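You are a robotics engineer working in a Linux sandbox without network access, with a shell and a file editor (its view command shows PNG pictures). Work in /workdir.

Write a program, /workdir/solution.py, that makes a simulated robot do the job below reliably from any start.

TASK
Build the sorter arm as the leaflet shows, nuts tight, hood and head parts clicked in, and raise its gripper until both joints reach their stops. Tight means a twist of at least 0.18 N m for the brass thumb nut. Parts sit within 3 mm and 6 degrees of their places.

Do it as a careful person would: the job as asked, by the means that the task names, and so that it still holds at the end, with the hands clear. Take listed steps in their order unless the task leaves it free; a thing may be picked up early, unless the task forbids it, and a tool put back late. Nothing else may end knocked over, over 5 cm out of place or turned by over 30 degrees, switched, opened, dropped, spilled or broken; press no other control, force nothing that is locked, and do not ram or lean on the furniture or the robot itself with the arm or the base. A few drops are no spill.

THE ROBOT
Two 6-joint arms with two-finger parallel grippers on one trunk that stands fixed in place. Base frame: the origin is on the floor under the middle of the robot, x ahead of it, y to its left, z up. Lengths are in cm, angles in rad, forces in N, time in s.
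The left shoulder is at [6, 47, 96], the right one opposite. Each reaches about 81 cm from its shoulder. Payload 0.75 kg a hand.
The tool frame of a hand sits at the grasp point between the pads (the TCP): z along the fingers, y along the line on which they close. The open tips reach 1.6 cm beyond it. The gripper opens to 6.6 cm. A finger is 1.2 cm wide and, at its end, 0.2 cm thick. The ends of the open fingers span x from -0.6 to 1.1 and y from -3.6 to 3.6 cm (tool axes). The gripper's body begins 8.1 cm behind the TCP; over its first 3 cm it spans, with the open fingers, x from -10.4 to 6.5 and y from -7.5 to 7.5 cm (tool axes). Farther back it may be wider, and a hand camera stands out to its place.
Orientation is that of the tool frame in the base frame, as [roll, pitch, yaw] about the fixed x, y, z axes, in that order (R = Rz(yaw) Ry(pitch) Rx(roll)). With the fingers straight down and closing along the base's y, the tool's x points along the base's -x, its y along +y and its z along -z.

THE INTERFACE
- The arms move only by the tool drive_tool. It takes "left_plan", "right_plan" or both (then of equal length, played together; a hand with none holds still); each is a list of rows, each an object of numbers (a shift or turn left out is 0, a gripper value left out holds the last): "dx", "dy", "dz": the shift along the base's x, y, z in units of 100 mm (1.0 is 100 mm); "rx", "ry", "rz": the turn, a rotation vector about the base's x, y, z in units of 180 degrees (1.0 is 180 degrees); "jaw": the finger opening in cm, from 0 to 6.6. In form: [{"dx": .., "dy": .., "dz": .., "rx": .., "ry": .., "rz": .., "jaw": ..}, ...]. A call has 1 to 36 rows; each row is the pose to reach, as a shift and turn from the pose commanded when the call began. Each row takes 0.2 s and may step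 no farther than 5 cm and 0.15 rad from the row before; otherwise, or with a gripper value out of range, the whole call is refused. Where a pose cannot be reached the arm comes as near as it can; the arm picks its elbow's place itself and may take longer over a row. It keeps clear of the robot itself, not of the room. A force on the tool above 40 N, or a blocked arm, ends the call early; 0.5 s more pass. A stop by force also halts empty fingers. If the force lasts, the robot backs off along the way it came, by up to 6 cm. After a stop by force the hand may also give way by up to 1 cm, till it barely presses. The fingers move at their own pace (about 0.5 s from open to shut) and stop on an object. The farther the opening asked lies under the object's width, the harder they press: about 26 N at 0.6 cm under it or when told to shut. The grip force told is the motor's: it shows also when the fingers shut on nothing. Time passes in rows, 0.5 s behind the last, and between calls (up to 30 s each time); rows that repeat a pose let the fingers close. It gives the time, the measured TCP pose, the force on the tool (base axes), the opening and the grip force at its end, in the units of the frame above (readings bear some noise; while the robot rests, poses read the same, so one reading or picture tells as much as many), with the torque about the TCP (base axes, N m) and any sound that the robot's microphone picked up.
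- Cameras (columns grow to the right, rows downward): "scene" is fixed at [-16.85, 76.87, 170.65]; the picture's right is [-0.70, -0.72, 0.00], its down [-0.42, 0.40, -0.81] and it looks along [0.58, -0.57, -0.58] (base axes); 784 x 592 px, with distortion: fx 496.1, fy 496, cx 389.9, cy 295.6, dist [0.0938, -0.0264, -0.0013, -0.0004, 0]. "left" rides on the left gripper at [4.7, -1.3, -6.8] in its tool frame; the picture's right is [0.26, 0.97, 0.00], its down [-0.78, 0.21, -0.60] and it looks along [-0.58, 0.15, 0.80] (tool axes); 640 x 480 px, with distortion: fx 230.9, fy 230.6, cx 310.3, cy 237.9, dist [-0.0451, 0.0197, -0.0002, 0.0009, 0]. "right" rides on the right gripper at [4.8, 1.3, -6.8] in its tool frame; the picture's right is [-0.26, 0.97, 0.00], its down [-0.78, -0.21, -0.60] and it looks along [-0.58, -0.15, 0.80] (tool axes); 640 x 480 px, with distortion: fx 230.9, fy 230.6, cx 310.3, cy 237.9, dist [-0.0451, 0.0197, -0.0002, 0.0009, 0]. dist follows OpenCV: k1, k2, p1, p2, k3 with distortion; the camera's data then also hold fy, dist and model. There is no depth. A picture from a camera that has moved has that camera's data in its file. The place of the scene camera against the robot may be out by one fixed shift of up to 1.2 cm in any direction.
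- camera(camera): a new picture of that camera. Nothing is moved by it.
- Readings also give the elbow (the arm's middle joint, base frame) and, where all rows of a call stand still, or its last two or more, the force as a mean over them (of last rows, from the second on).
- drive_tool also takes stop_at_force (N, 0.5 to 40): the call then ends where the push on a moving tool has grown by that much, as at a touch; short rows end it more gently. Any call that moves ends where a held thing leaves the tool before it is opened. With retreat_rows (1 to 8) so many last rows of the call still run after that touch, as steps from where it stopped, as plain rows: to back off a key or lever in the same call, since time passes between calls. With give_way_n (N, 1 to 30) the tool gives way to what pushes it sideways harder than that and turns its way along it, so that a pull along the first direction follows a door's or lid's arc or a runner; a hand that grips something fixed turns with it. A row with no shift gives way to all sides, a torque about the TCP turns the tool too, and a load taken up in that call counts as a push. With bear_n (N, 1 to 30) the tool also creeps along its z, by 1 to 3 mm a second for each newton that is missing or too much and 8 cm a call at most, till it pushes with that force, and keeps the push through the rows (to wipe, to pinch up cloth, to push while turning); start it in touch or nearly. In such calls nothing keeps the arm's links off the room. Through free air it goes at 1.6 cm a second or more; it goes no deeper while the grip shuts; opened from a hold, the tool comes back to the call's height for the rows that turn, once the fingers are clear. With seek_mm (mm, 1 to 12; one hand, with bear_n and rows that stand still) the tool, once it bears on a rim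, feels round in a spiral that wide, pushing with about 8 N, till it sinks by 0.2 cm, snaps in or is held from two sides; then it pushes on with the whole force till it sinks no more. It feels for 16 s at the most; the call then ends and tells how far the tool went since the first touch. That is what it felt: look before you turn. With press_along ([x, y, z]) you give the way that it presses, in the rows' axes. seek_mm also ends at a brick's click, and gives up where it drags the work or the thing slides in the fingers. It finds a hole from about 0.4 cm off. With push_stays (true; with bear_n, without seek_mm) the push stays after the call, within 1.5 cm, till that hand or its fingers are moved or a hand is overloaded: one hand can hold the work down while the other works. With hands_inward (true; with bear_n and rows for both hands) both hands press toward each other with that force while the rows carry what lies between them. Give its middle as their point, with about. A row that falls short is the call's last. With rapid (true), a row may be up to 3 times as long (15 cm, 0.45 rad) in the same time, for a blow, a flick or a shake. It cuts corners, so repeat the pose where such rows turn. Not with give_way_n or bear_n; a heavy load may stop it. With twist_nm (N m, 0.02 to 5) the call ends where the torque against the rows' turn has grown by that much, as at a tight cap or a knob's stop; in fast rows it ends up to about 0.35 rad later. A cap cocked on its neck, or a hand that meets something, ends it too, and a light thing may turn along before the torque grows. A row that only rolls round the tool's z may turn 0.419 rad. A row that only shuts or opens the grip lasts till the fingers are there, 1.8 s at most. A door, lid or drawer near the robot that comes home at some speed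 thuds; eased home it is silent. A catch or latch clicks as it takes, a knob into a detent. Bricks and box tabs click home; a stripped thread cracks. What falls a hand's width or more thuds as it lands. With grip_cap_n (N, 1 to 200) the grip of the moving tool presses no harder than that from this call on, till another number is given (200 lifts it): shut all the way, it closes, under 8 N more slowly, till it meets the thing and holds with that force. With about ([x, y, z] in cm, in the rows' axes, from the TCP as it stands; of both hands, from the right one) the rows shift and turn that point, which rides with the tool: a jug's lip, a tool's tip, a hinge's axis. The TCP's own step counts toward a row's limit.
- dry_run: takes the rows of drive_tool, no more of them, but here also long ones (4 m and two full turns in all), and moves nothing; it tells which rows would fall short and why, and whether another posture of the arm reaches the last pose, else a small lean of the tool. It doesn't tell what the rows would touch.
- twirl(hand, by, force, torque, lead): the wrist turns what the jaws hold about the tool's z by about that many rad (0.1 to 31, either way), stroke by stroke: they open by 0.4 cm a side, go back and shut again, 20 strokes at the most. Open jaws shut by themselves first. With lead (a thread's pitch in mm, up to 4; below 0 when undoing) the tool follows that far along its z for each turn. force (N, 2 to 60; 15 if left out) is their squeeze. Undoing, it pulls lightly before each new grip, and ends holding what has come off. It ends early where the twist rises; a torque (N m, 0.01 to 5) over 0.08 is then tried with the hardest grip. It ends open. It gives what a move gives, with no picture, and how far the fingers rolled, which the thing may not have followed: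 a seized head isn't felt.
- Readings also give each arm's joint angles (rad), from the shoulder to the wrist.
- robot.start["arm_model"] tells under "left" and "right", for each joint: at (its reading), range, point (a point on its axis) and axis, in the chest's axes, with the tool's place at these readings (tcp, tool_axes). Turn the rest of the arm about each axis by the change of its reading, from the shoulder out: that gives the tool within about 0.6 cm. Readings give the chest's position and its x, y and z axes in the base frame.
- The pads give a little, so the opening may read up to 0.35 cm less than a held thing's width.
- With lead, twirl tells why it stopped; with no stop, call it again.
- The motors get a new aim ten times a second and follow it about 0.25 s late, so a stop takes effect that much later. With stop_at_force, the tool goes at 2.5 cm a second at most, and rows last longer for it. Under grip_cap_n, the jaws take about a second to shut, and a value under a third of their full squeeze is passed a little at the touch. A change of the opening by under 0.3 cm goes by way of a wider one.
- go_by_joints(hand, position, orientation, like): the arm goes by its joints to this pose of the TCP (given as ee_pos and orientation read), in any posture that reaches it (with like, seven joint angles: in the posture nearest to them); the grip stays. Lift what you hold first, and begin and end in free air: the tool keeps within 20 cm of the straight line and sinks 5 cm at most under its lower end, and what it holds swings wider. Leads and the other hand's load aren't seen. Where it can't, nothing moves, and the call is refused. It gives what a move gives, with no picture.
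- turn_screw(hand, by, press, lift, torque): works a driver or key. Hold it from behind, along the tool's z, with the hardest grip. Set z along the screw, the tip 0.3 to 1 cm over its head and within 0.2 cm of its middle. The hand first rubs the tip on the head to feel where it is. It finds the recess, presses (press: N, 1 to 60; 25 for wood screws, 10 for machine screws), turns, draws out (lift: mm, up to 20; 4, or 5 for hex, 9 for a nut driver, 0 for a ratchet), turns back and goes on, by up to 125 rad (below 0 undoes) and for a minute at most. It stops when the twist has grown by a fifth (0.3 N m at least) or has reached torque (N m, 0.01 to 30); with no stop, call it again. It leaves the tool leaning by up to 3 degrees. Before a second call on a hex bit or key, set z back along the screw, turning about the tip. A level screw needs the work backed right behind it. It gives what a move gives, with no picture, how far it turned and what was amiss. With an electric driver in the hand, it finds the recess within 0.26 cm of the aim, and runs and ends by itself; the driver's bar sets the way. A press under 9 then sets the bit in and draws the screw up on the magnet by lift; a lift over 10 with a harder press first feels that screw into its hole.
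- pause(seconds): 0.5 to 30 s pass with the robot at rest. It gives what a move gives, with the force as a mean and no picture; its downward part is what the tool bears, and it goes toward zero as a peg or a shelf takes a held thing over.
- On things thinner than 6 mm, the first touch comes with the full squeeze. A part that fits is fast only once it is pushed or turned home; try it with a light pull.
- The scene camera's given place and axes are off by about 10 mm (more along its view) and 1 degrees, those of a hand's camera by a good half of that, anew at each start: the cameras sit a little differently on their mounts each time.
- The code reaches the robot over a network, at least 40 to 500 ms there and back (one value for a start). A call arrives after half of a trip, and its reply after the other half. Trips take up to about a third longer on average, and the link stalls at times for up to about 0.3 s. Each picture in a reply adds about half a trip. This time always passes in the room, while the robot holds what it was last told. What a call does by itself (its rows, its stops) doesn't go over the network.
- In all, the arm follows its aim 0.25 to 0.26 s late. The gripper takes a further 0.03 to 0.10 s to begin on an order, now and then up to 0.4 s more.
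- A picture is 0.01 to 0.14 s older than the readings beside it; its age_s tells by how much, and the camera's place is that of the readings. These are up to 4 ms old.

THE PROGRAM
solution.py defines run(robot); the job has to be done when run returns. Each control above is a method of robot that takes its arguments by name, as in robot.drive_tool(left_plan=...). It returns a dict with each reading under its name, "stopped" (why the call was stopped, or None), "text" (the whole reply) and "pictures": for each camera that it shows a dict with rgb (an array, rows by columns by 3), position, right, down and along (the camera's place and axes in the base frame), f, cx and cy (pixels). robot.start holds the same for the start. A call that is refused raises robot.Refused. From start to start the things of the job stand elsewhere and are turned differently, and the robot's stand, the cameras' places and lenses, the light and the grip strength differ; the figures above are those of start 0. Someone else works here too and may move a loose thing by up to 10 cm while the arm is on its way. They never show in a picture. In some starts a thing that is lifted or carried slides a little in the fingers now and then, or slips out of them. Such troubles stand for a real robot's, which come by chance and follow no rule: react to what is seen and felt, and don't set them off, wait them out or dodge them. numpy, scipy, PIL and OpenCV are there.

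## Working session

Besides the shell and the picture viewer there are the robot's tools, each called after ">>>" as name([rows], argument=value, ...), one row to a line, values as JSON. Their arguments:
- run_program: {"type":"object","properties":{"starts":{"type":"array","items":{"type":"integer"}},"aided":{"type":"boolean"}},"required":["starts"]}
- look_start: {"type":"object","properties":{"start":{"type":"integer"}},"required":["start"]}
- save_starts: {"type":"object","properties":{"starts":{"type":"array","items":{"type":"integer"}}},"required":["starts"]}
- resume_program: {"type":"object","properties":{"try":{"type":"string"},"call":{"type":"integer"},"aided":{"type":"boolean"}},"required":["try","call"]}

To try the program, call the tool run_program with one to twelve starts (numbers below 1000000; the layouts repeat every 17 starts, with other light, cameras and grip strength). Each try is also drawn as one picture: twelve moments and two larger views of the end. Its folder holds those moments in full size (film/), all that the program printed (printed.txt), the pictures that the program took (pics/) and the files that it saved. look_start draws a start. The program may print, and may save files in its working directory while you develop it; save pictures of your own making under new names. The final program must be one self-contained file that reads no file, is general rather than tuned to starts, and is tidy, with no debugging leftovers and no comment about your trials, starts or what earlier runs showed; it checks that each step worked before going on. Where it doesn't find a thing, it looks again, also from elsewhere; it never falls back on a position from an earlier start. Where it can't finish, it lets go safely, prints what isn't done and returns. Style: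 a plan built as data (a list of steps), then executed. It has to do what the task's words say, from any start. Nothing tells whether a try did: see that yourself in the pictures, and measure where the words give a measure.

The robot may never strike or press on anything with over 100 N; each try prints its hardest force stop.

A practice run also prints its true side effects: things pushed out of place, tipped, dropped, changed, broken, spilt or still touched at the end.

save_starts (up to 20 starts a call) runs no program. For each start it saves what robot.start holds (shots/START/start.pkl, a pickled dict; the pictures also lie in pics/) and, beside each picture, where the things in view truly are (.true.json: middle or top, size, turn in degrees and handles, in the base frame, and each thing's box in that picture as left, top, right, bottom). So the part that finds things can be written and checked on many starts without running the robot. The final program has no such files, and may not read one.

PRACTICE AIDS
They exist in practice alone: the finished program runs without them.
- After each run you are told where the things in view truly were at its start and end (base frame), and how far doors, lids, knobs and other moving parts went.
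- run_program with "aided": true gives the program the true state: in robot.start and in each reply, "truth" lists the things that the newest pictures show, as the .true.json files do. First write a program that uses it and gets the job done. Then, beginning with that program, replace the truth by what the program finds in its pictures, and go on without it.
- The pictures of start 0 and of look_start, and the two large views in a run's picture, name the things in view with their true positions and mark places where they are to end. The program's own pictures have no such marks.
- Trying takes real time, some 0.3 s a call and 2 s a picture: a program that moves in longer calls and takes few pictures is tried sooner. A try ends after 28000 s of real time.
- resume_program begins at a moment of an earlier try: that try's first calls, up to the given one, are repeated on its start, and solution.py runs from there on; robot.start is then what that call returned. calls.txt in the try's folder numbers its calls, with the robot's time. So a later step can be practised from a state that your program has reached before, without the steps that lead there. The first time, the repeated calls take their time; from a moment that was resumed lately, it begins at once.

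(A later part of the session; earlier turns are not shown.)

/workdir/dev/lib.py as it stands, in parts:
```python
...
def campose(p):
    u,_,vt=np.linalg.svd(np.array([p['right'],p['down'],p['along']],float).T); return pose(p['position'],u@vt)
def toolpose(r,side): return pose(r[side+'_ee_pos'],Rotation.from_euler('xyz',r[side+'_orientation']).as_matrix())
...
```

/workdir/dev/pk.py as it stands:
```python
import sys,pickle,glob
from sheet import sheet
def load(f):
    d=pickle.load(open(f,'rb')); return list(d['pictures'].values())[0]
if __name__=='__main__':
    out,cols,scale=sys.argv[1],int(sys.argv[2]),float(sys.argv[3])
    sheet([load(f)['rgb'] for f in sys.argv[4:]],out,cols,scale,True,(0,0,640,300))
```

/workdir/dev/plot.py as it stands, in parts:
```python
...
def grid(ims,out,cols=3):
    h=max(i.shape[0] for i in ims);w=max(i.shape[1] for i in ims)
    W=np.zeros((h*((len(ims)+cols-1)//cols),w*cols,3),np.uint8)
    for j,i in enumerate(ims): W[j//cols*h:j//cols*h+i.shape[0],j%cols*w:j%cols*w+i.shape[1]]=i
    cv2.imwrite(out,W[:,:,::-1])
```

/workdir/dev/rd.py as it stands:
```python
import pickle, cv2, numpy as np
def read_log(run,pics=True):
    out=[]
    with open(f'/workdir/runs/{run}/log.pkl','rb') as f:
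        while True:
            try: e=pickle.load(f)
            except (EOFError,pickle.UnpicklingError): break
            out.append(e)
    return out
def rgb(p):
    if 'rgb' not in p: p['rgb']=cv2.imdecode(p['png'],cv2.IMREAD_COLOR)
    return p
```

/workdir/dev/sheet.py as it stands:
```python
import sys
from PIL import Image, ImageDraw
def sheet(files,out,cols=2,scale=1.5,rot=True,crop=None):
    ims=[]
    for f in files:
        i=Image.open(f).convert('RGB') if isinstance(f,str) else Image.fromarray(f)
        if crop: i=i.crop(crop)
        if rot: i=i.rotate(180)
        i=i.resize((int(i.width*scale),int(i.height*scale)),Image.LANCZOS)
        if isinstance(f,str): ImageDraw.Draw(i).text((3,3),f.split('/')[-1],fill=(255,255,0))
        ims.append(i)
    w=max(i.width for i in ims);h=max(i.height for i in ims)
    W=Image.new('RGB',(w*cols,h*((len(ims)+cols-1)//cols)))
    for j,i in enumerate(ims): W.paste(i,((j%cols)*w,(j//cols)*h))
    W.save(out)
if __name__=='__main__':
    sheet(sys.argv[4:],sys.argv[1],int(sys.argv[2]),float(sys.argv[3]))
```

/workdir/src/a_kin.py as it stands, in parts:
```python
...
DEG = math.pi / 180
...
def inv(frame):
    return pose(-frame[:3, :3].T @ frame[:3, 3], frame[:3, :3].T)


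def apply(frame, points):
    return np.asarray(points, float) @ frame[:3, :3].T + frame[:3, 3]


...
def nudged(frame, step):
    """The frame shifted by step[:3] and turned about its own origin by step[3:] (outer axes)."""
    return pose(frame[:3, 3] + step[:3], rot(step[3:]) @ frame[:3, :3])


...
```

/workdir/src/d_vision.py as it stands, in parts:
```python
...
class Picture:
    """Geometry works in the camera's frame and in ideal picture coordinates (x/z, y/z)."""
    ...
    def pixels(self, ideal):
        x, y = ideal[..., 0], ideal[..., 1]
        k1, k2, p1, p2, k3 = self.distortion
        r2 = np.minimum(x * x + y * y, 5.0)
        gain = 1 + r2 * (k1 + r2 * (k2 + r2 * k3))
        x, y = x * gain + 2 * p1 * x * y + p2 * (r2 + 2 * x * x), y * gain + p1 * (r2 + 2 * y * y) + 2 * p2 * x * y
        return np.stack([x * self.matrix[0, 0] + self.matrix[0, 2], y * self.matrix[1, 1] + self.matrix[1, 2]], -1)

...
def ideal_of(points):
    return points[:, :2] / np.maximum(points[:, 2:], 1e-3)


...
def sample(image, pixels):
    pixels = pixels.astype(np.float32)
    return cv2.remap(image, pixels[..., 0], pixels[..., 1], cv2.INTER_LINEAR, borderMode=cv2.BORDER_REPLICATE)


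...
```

View /workdir/v/a.png

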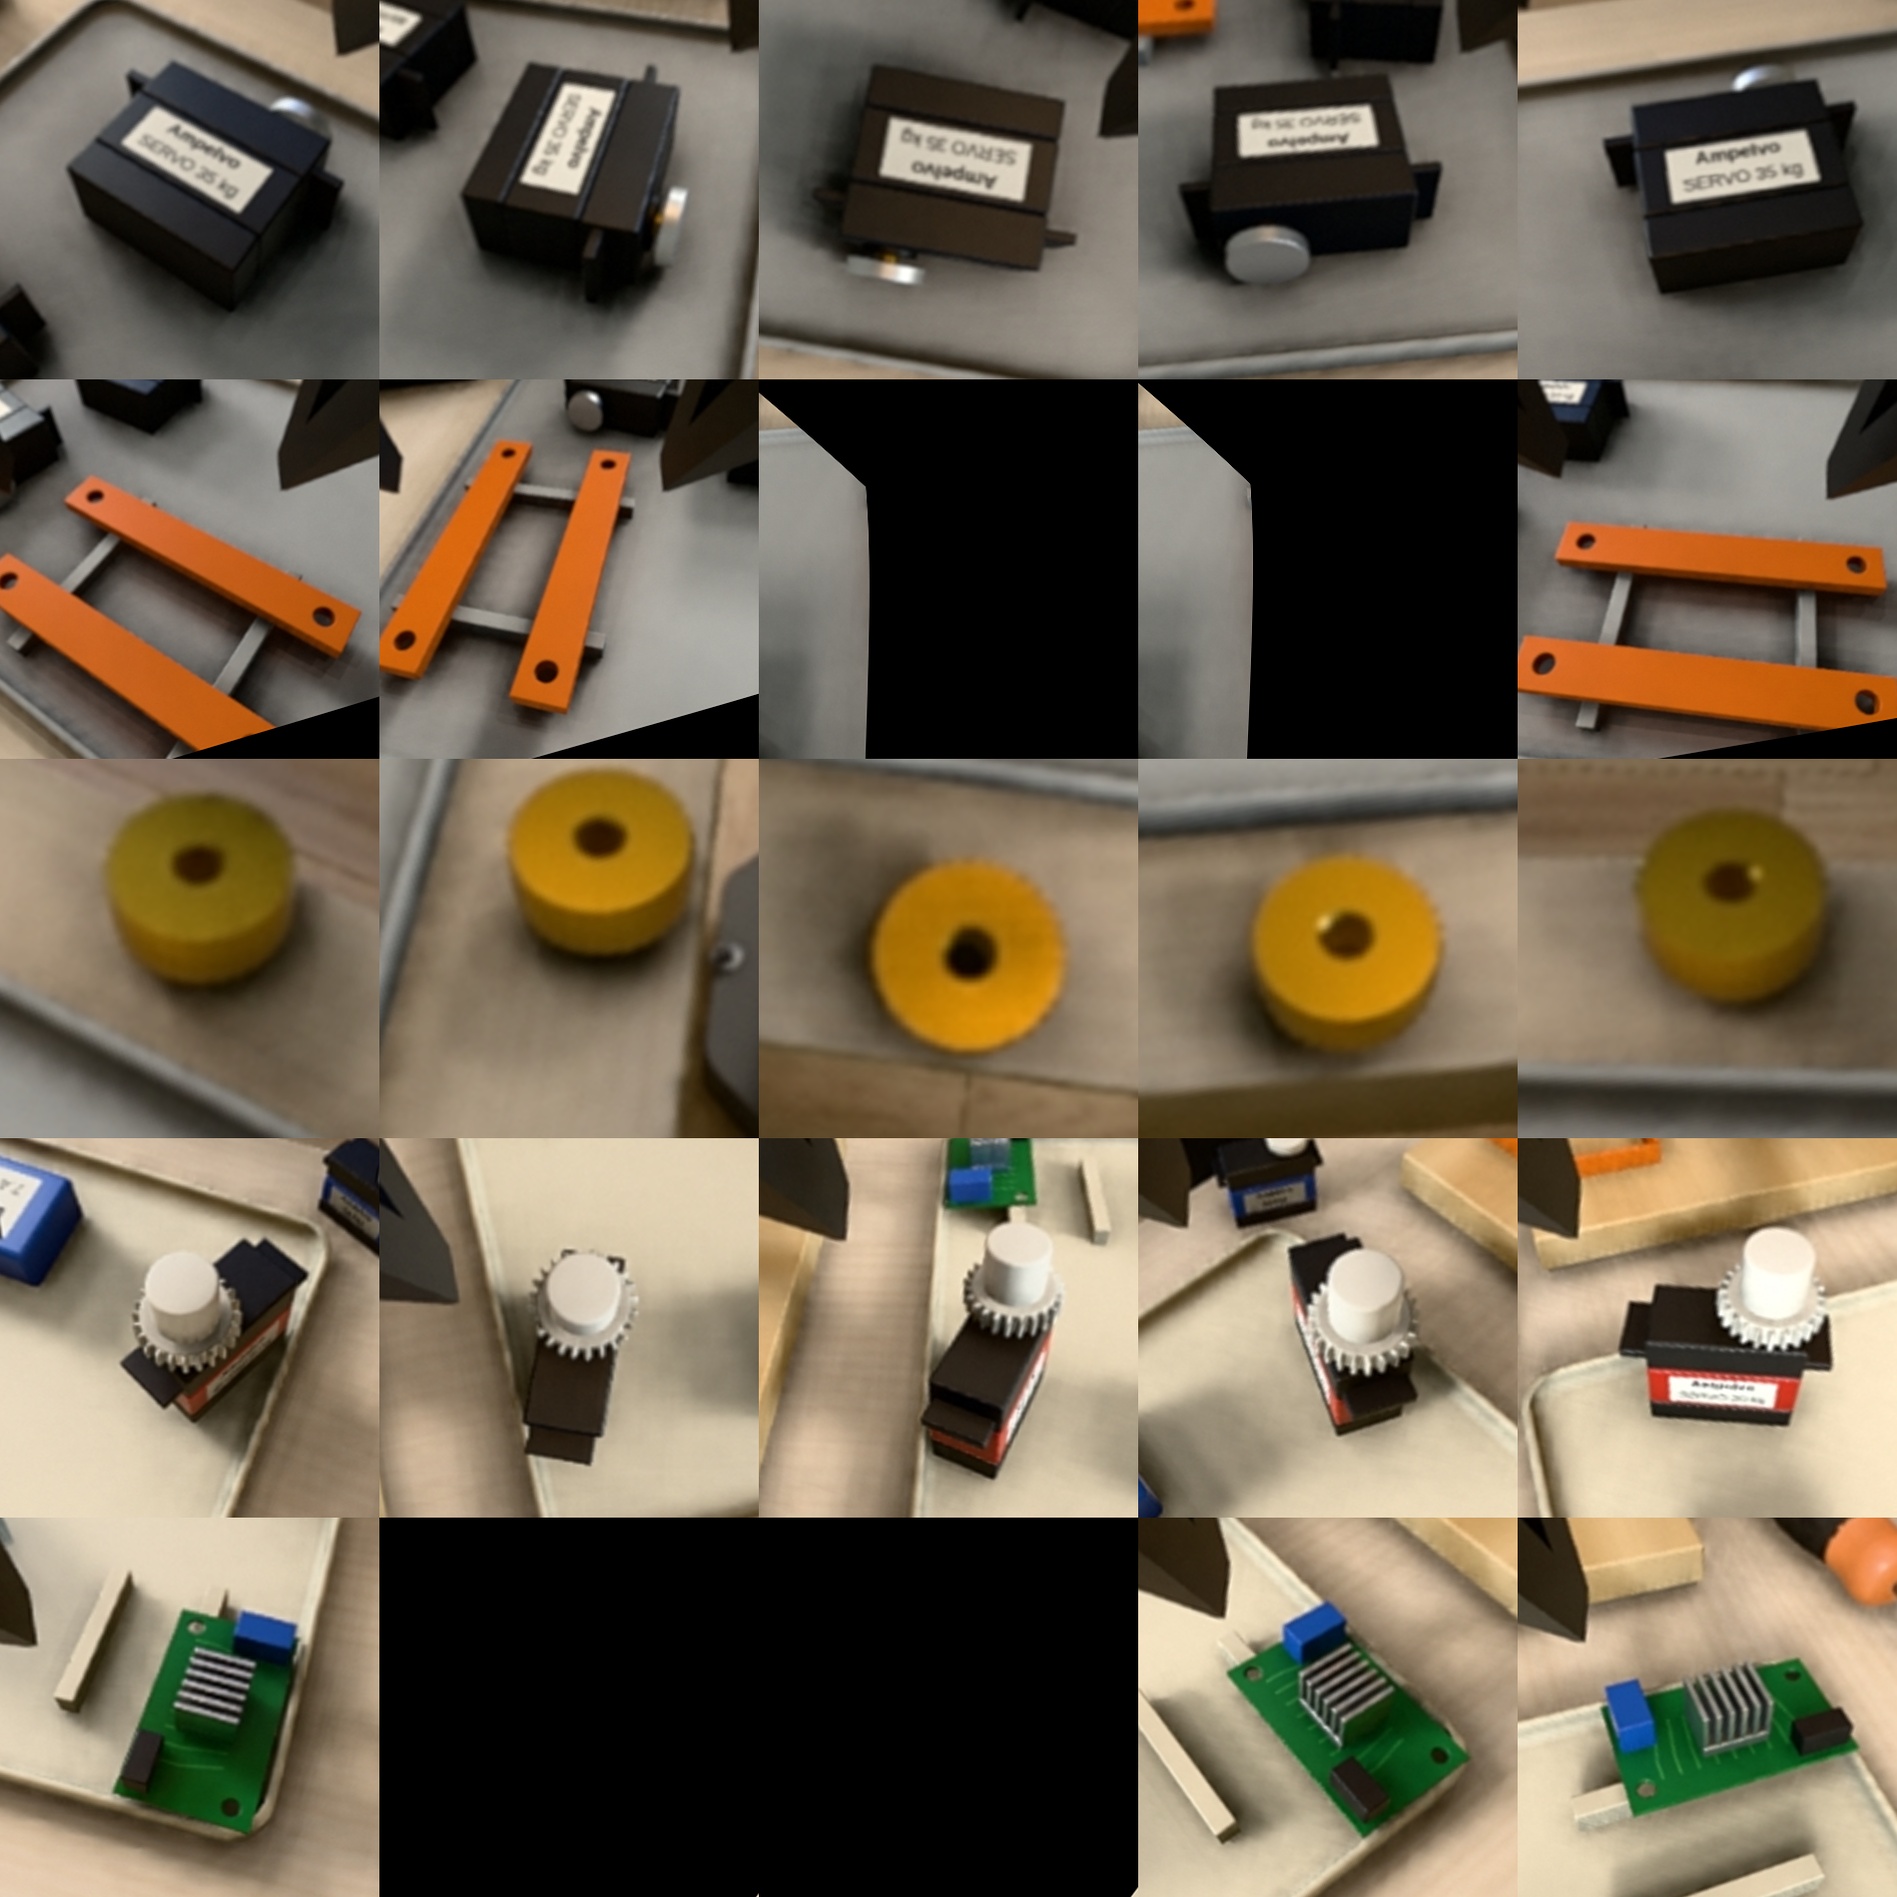

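View /workdir/v/b.png

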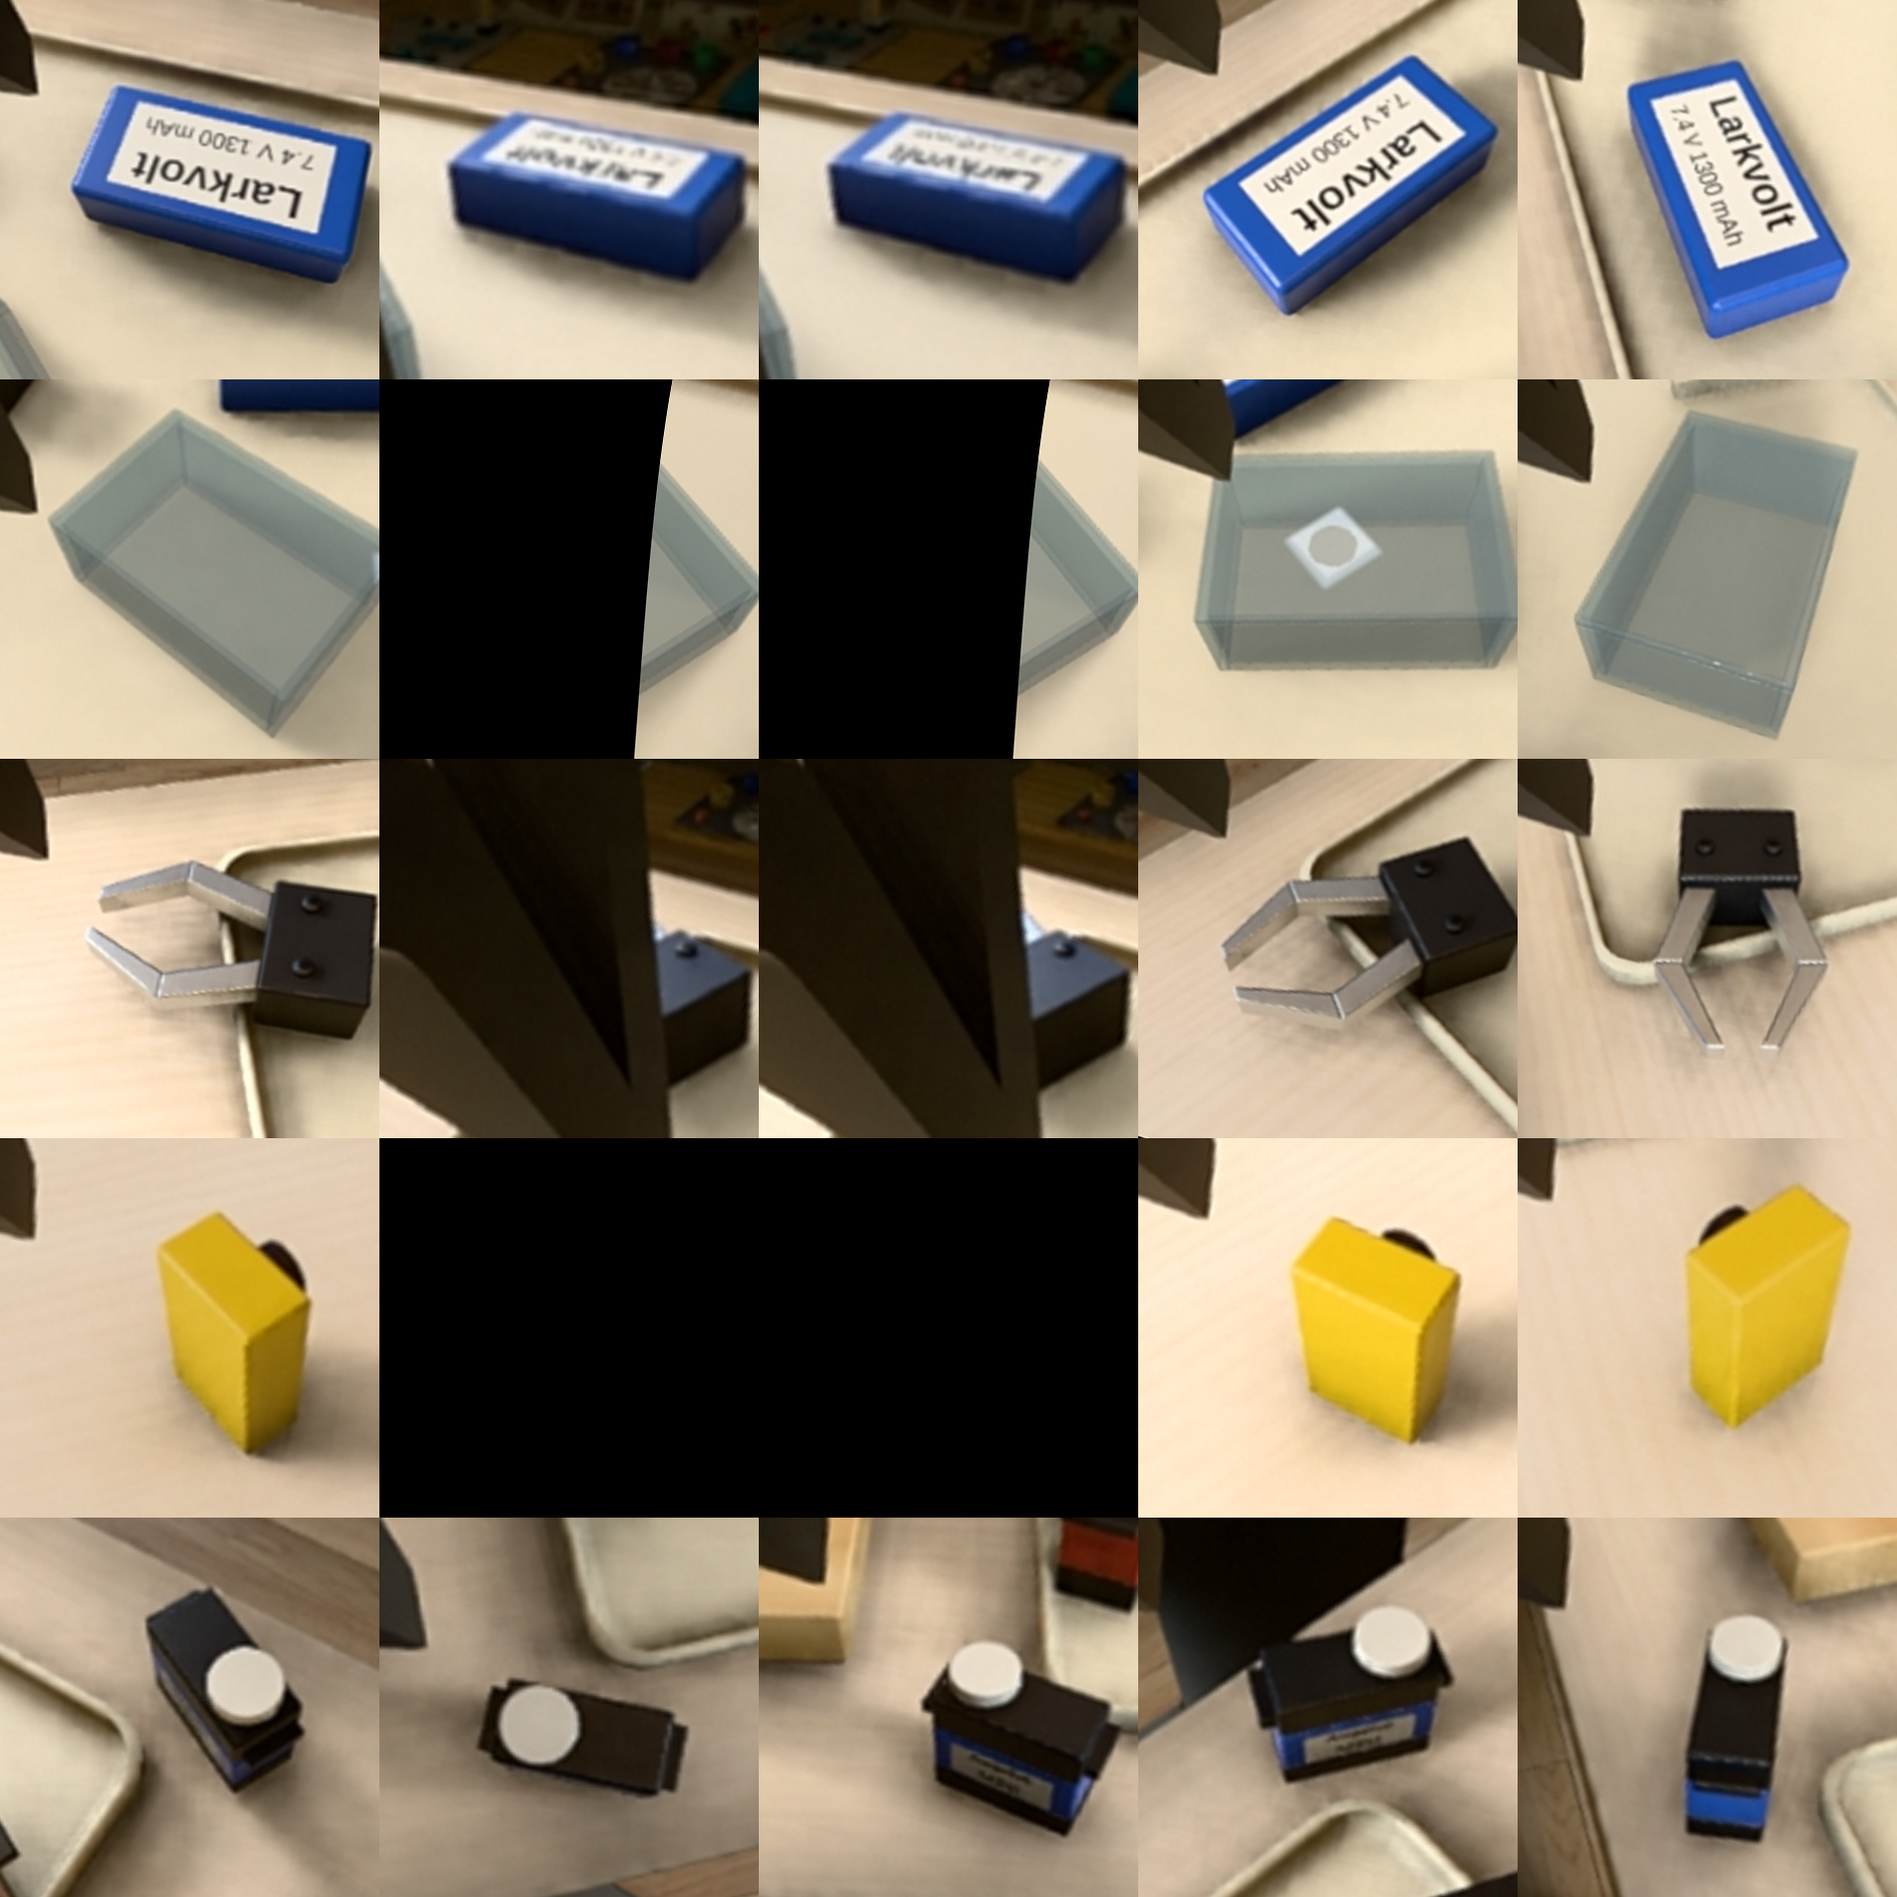

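```bash
cd /workdir/dev && cat > fing0.py <<'E'
from lib import *
L=read_log('007_start16')
ims=[]
for tag,side in (('jaw6.6','left'),('jaw6.6','right'),('jaw2','left'),('jaw2','right')):
    e=[e for e in L if e['tag']==tag and e['name']=='camera' and e['kw']['camera']==side][0]
    im=withrgb(e['r']['pictures'][side])['rgb']
    im=(255*(im/255.)**0.5).astype('u1')[140:]
    im=cv2.resize(im,None,fx=1.5,fy=1.5,interpolation=cv2.INTER_CUBIC)
    ims.append(im)
grid(ims,'../v/a.png',2)
E
python fing0.py
```

```text
(no output)
```

View /workdir/v/a.png

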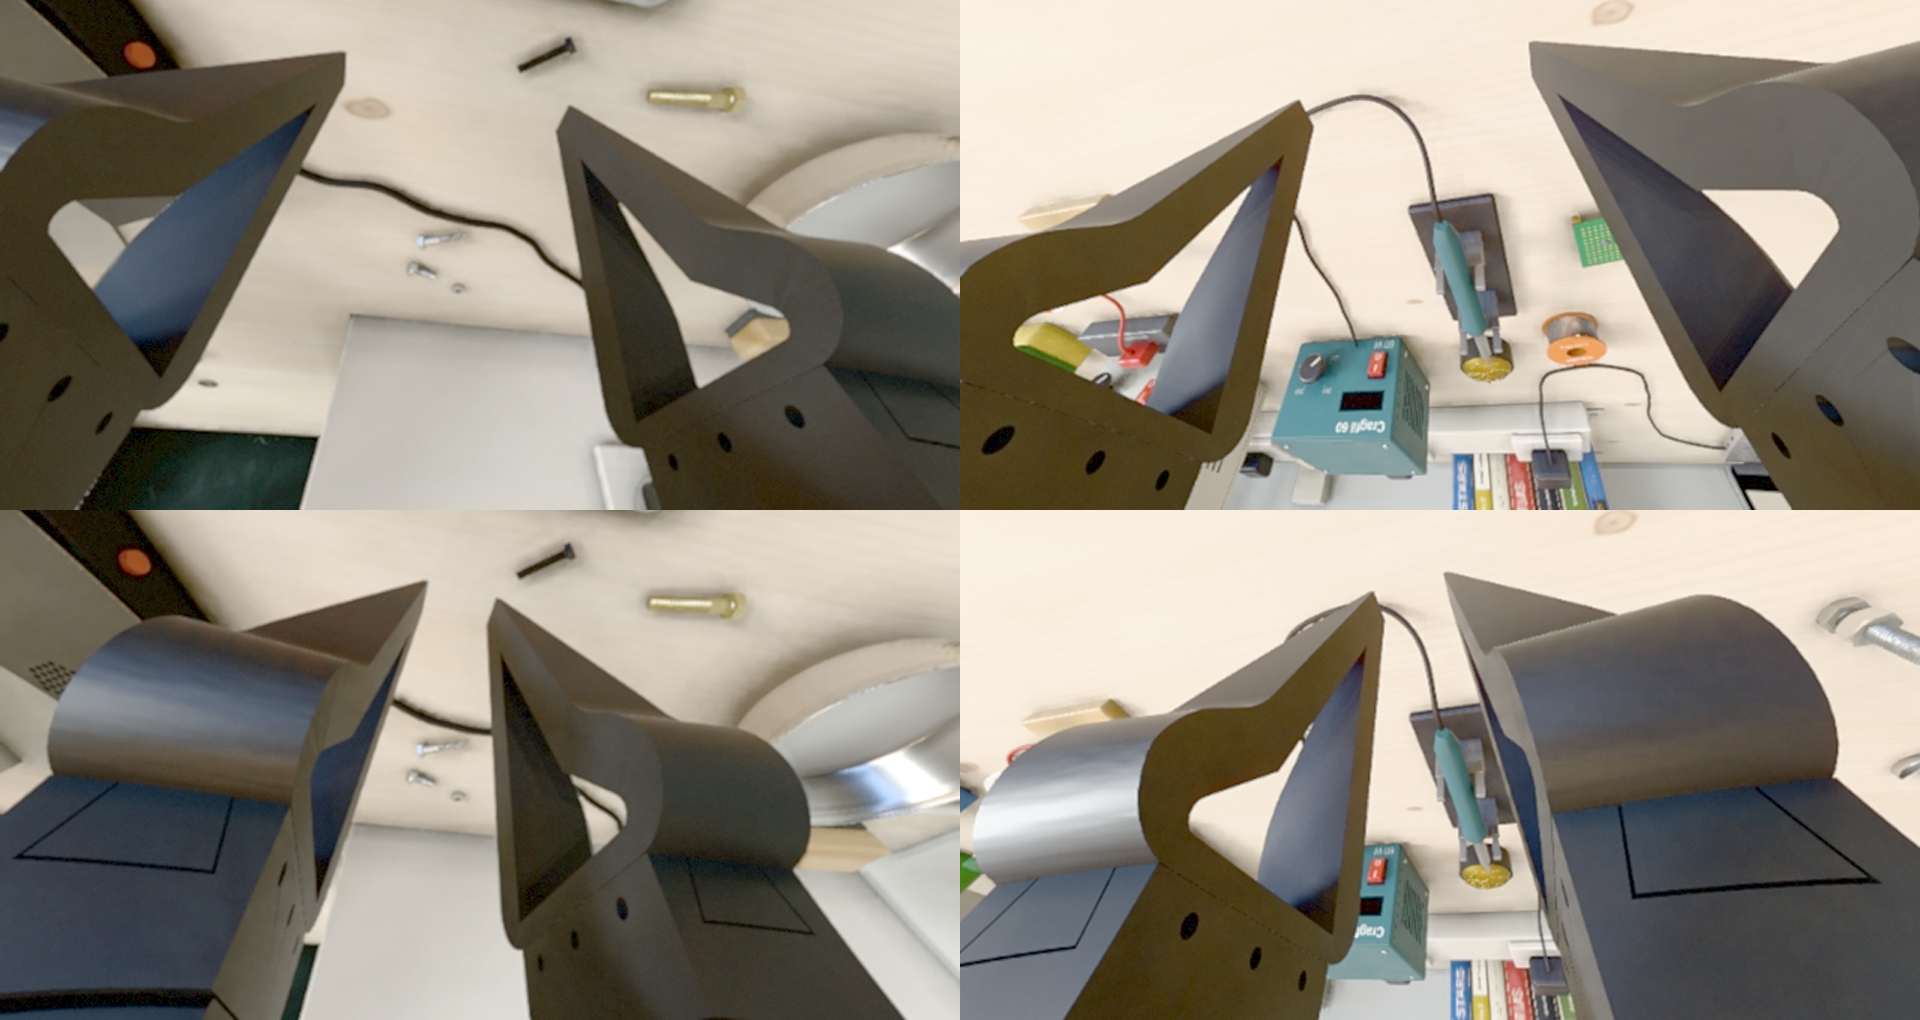

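```bash
cd /workdir/dev && cat > fing1.py <<'E'
from lib import *
from scipy.optimize import least_squares
L=read_log('007_start16')
obs={
('left','jaw6.6',-1):dict(t1=(345,53),t2=(344,83),ap=(317,103),lc=(160,378),h2=(60,388),h3=(103,422)),
('left','jaw6.6',1):dict(t1=(570,106),t2=(556,133),ap=(582,157),lc=(637,420),kink=(693,280),h1=(794,416),h2=(724,441),h3=(673,462),j=(823,365),s1=(862,373),s2=(910,438)),
('left','jaw2',-1):dict(t1=(427,582),t2=(424,610),ap=(412,635),lc=(316,905),h1=(282,875),h2=(291,914),h3=(297,944),j=(291,806),oj=(53,775),s1=(233,799),s2=(215,872),s3=(17,857),s4=(117,783)),
('left','jaw2',1):dict(t1=(497,599),t2=(487,626),ap=(499,650),lc=(520,921),h1=(622,909),h2=(575,941),h3=(541,963),j=(650,853),oj=(795,869),s1=(688,857),s2=(703,921),s3=(813,934),s4=(766,866)),
('right','jaw6.6',-1):dict(t1=(1298,100),t2=(1313,126),ap=(1283,155),lc=(1213,435),kink=(1147,280),h1=(998,440),h2=(1095,462),h3=(1162,479)),
('right','jaw6.6',1):dict(t1=(1530,42),t2=(1532,72),ap=(1558,92),lc=(1720,392),h1=(1905,355),h2=(1829,410),h3=(1780,444),j=(1915,258)),
('right','jaw2',-1):dict(t1=(1374,591),t2=(1386,618),ap=(1371,645),lc=(1335,933),kink=(1281,770),h1=(1189,926),h2=(1255,958),h3=(1302,981),j=(1158,861),s1=(1115,869),s2=(1075,946)),
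('right','jaw2',1):dict(t1=(1445,572),t2=(1450,601),j=(1552,812),oj=(1835,778),s1=(1620,805),s2=(1634,897),s3=(1878,881),s4=(1757,789))}
pics={};gaps={};M0={}
last=None
for e in L:
    if e['name']=='camera' and e['tag'].startswith('jaw'):
        s=e['kw']['camera']; p=withrgb(e['r']['pictures'][s]); pics[s,e['tag']]=Picture(p,(0.11,0.16)); gaps[s,e['tag']]=last[s+'_finger_gap']; M0[s]=inv(toolpose(last,s))@campose(p)
    elif 'left_finger_gap' in e['r']: last=e['r']
print(gaps)
names=sorted({n for o in obs.values() for n in o})
def res(x):
    M={s:nudged(M0[s],x[6*i:6*i+6]) for i,s in enumerate(('left','right'))}; P=dict(zip(names,x[12:].reshape(-1,3))); r=[]
    for (s,t,sg),o in obs.items():
        for n,(u,v) in o.items():
            p=(P[n]+[0,gaps[s,t]/2,0])*[1,sg,1]
            r+=list(pics[s,t].pixels(ideal_of(apply(inv(M[s]),[p])))[0]-((u%960+.5)/1.5-.5,140+(v%510+.5)/1.5-.5))
    r+=list(x[:12]/([.4]*3+[.006]*3+[.4]*3+[.006]*3))+[(P['t1'][0]+P['t2'][0])*100,(P['t1'][2]+P['t2'][2]-3.2)*100,(P['t1'][2]-P['t2'][2])*100]
    return np.array(r)
x=np.r_[np.zeros(12),np.tile([0,0.5,-2.],len(names))]
o=least_squares(res,x,loss='soft_l1'); print(np.sqrt((res(o.x)**2).mean()))
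for i in range(2): print(o.x[6*i:6*i+3],o.x[6*i+3:6*i+6]/DEG)
for n,p in zip(names,o.x[12:].reshape(-1,3)): print(n,p)
M={s:nudged(M0[s],o.x[6*i:6*i+6]) for i,s in enumerate(('left','right'))}
pickle.dump(M,open('mount16.pkl','wb'))
P=dict(zip(names,o.x[12:].reshape(-1,3)))
A=np.array([P[n] for n in ('t1','t2','ap','lc','kink','j')]); c=np.linalg.lstsq(np.c_[A[:,0],A[:,2],np.ones(len(A))],A[:,1],rcond=None)[0]; print('inner plane y=',c.round(3))
# rectify the inner face
ims=[]
X,Z=np.meshgrid(np.linspace(-4,4,480),np.linspace(-9,2,660))
for s,t,sg in (('left','jaw6.6',1),('right','jaw6.6',-1),('right','jaw6.6',1),('right','jaw2',-1)):
    p=np.c_[X.ravel(),sg*(gaps[s,t]/2+c[0]*X.ravel()+c[1]*Z.ravel()+c[2]),Z.ravel()]
    im=sample(pics[s,t].rgb,pics[s,t].pixels(ideal_of(apply(inv(M[s]),p))).reshape(660,480,2)); im=(255*(im/255)**0.5).astype('u1')
    im[::60,::4]=(255,0,0); im[::4,::60]=(255,0,0); ims.append(im)
grid(ims,'../v/a.png',4)
E
python fing1.py
```

```text
{('left', 'jaw6.6'): 6.58, ('right', 'jaw6.6'): 6.59, ('left', 'jaw5'): 5.02, ('right', 'jaw5'): 4.98, ('left', 'jaw3.5'): 3.48, ('right', 'jaw3.5'): 3.5, ('left', 'jaw2'): 2.01, ('right', 'jaw2'): 2.0, ('left', 'jaw0.0'): 0.0, ('right', 'jaw0.0'): 0.0}
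0.7019224356790945
[-0.    0.29 -0.65] [0.12 0.04 0.43]
[-0.49  0.16 -0.45] [ 0.09 -0.1  -0.19]
ap [-0.09  0.13 -0.23]
h1 [ 0.83  0.77 -6.11]
h2 [-0.35  0.77 -6.12]
h3 [-1.52  0.76 -6.12]
j [ 1.54  0.79 -5.81]
kink [ 0.73  0.52 -4.29]
lc [-2.12  0.73 -5.46]
oj [ 1.55  2.65 -5.83]
s1 [ 1.54  1.27 -5.82]
s2 [ 1.54  1.11 -6.39]
s3 [ 1.48  2.38 -6.38]
s4 [ 1.65  2.11 -5.89]
t1 [0.46 0.02 1.6 ]
t2 [-0.46 -0.02  1.6 ]
inner plane y= [ 0.   -0.1   0.14]
```

View /workdir/v/a.png

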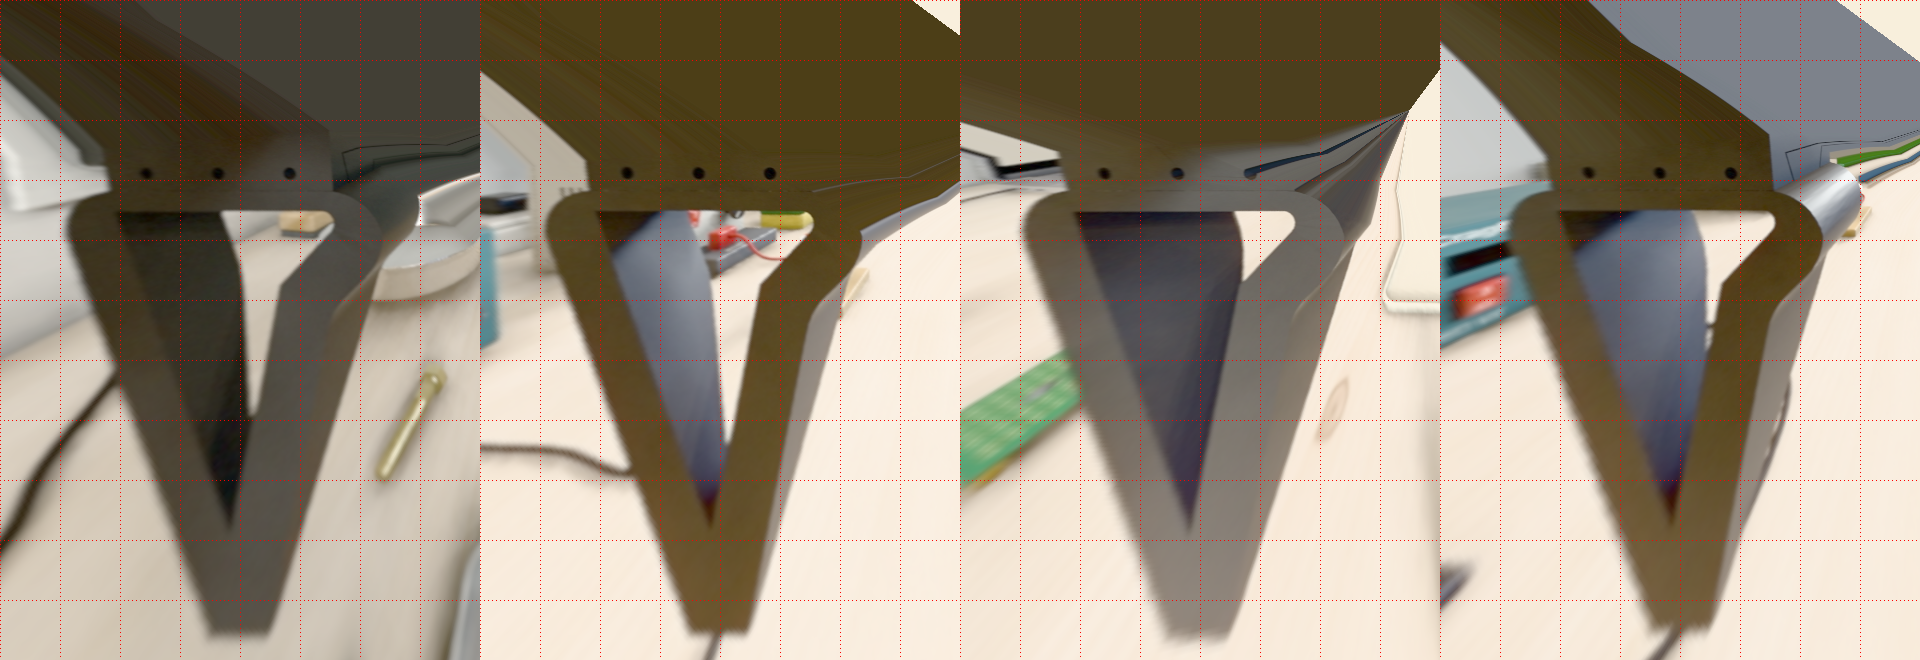

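```bash
cd /workdir/dev && cat > z1.py <<'E'
from lib import *
from pk import load
ims=[]
for f,c in ((14,(265,425,120)),(15,(340,370,100)),(4,(310,235,75)),(6,(345,150,85)),(18,(490,130,100)),(18,(350,180,85))):
    im=load(f'../runs/005_start16/b{f:02d}.pkl')['rgb'][:300][::-1,::-1]
    x,y,h=c
    if f==14: x,y,h=355,195,110
    if f==15: x,y,h=335,205,90
    M=np.array([[1,0,-(x-h)],[0,1,-(y-h)]],float)*(320/h)
    ims.append(cv2.warpAffine(np.ascontiguousarray(im),M,(640,640),flags=cv2.INTER_CUBIC))
grid(ims,'../v/a.png',3)
E
python z1.py
```

```text
(no output)
```

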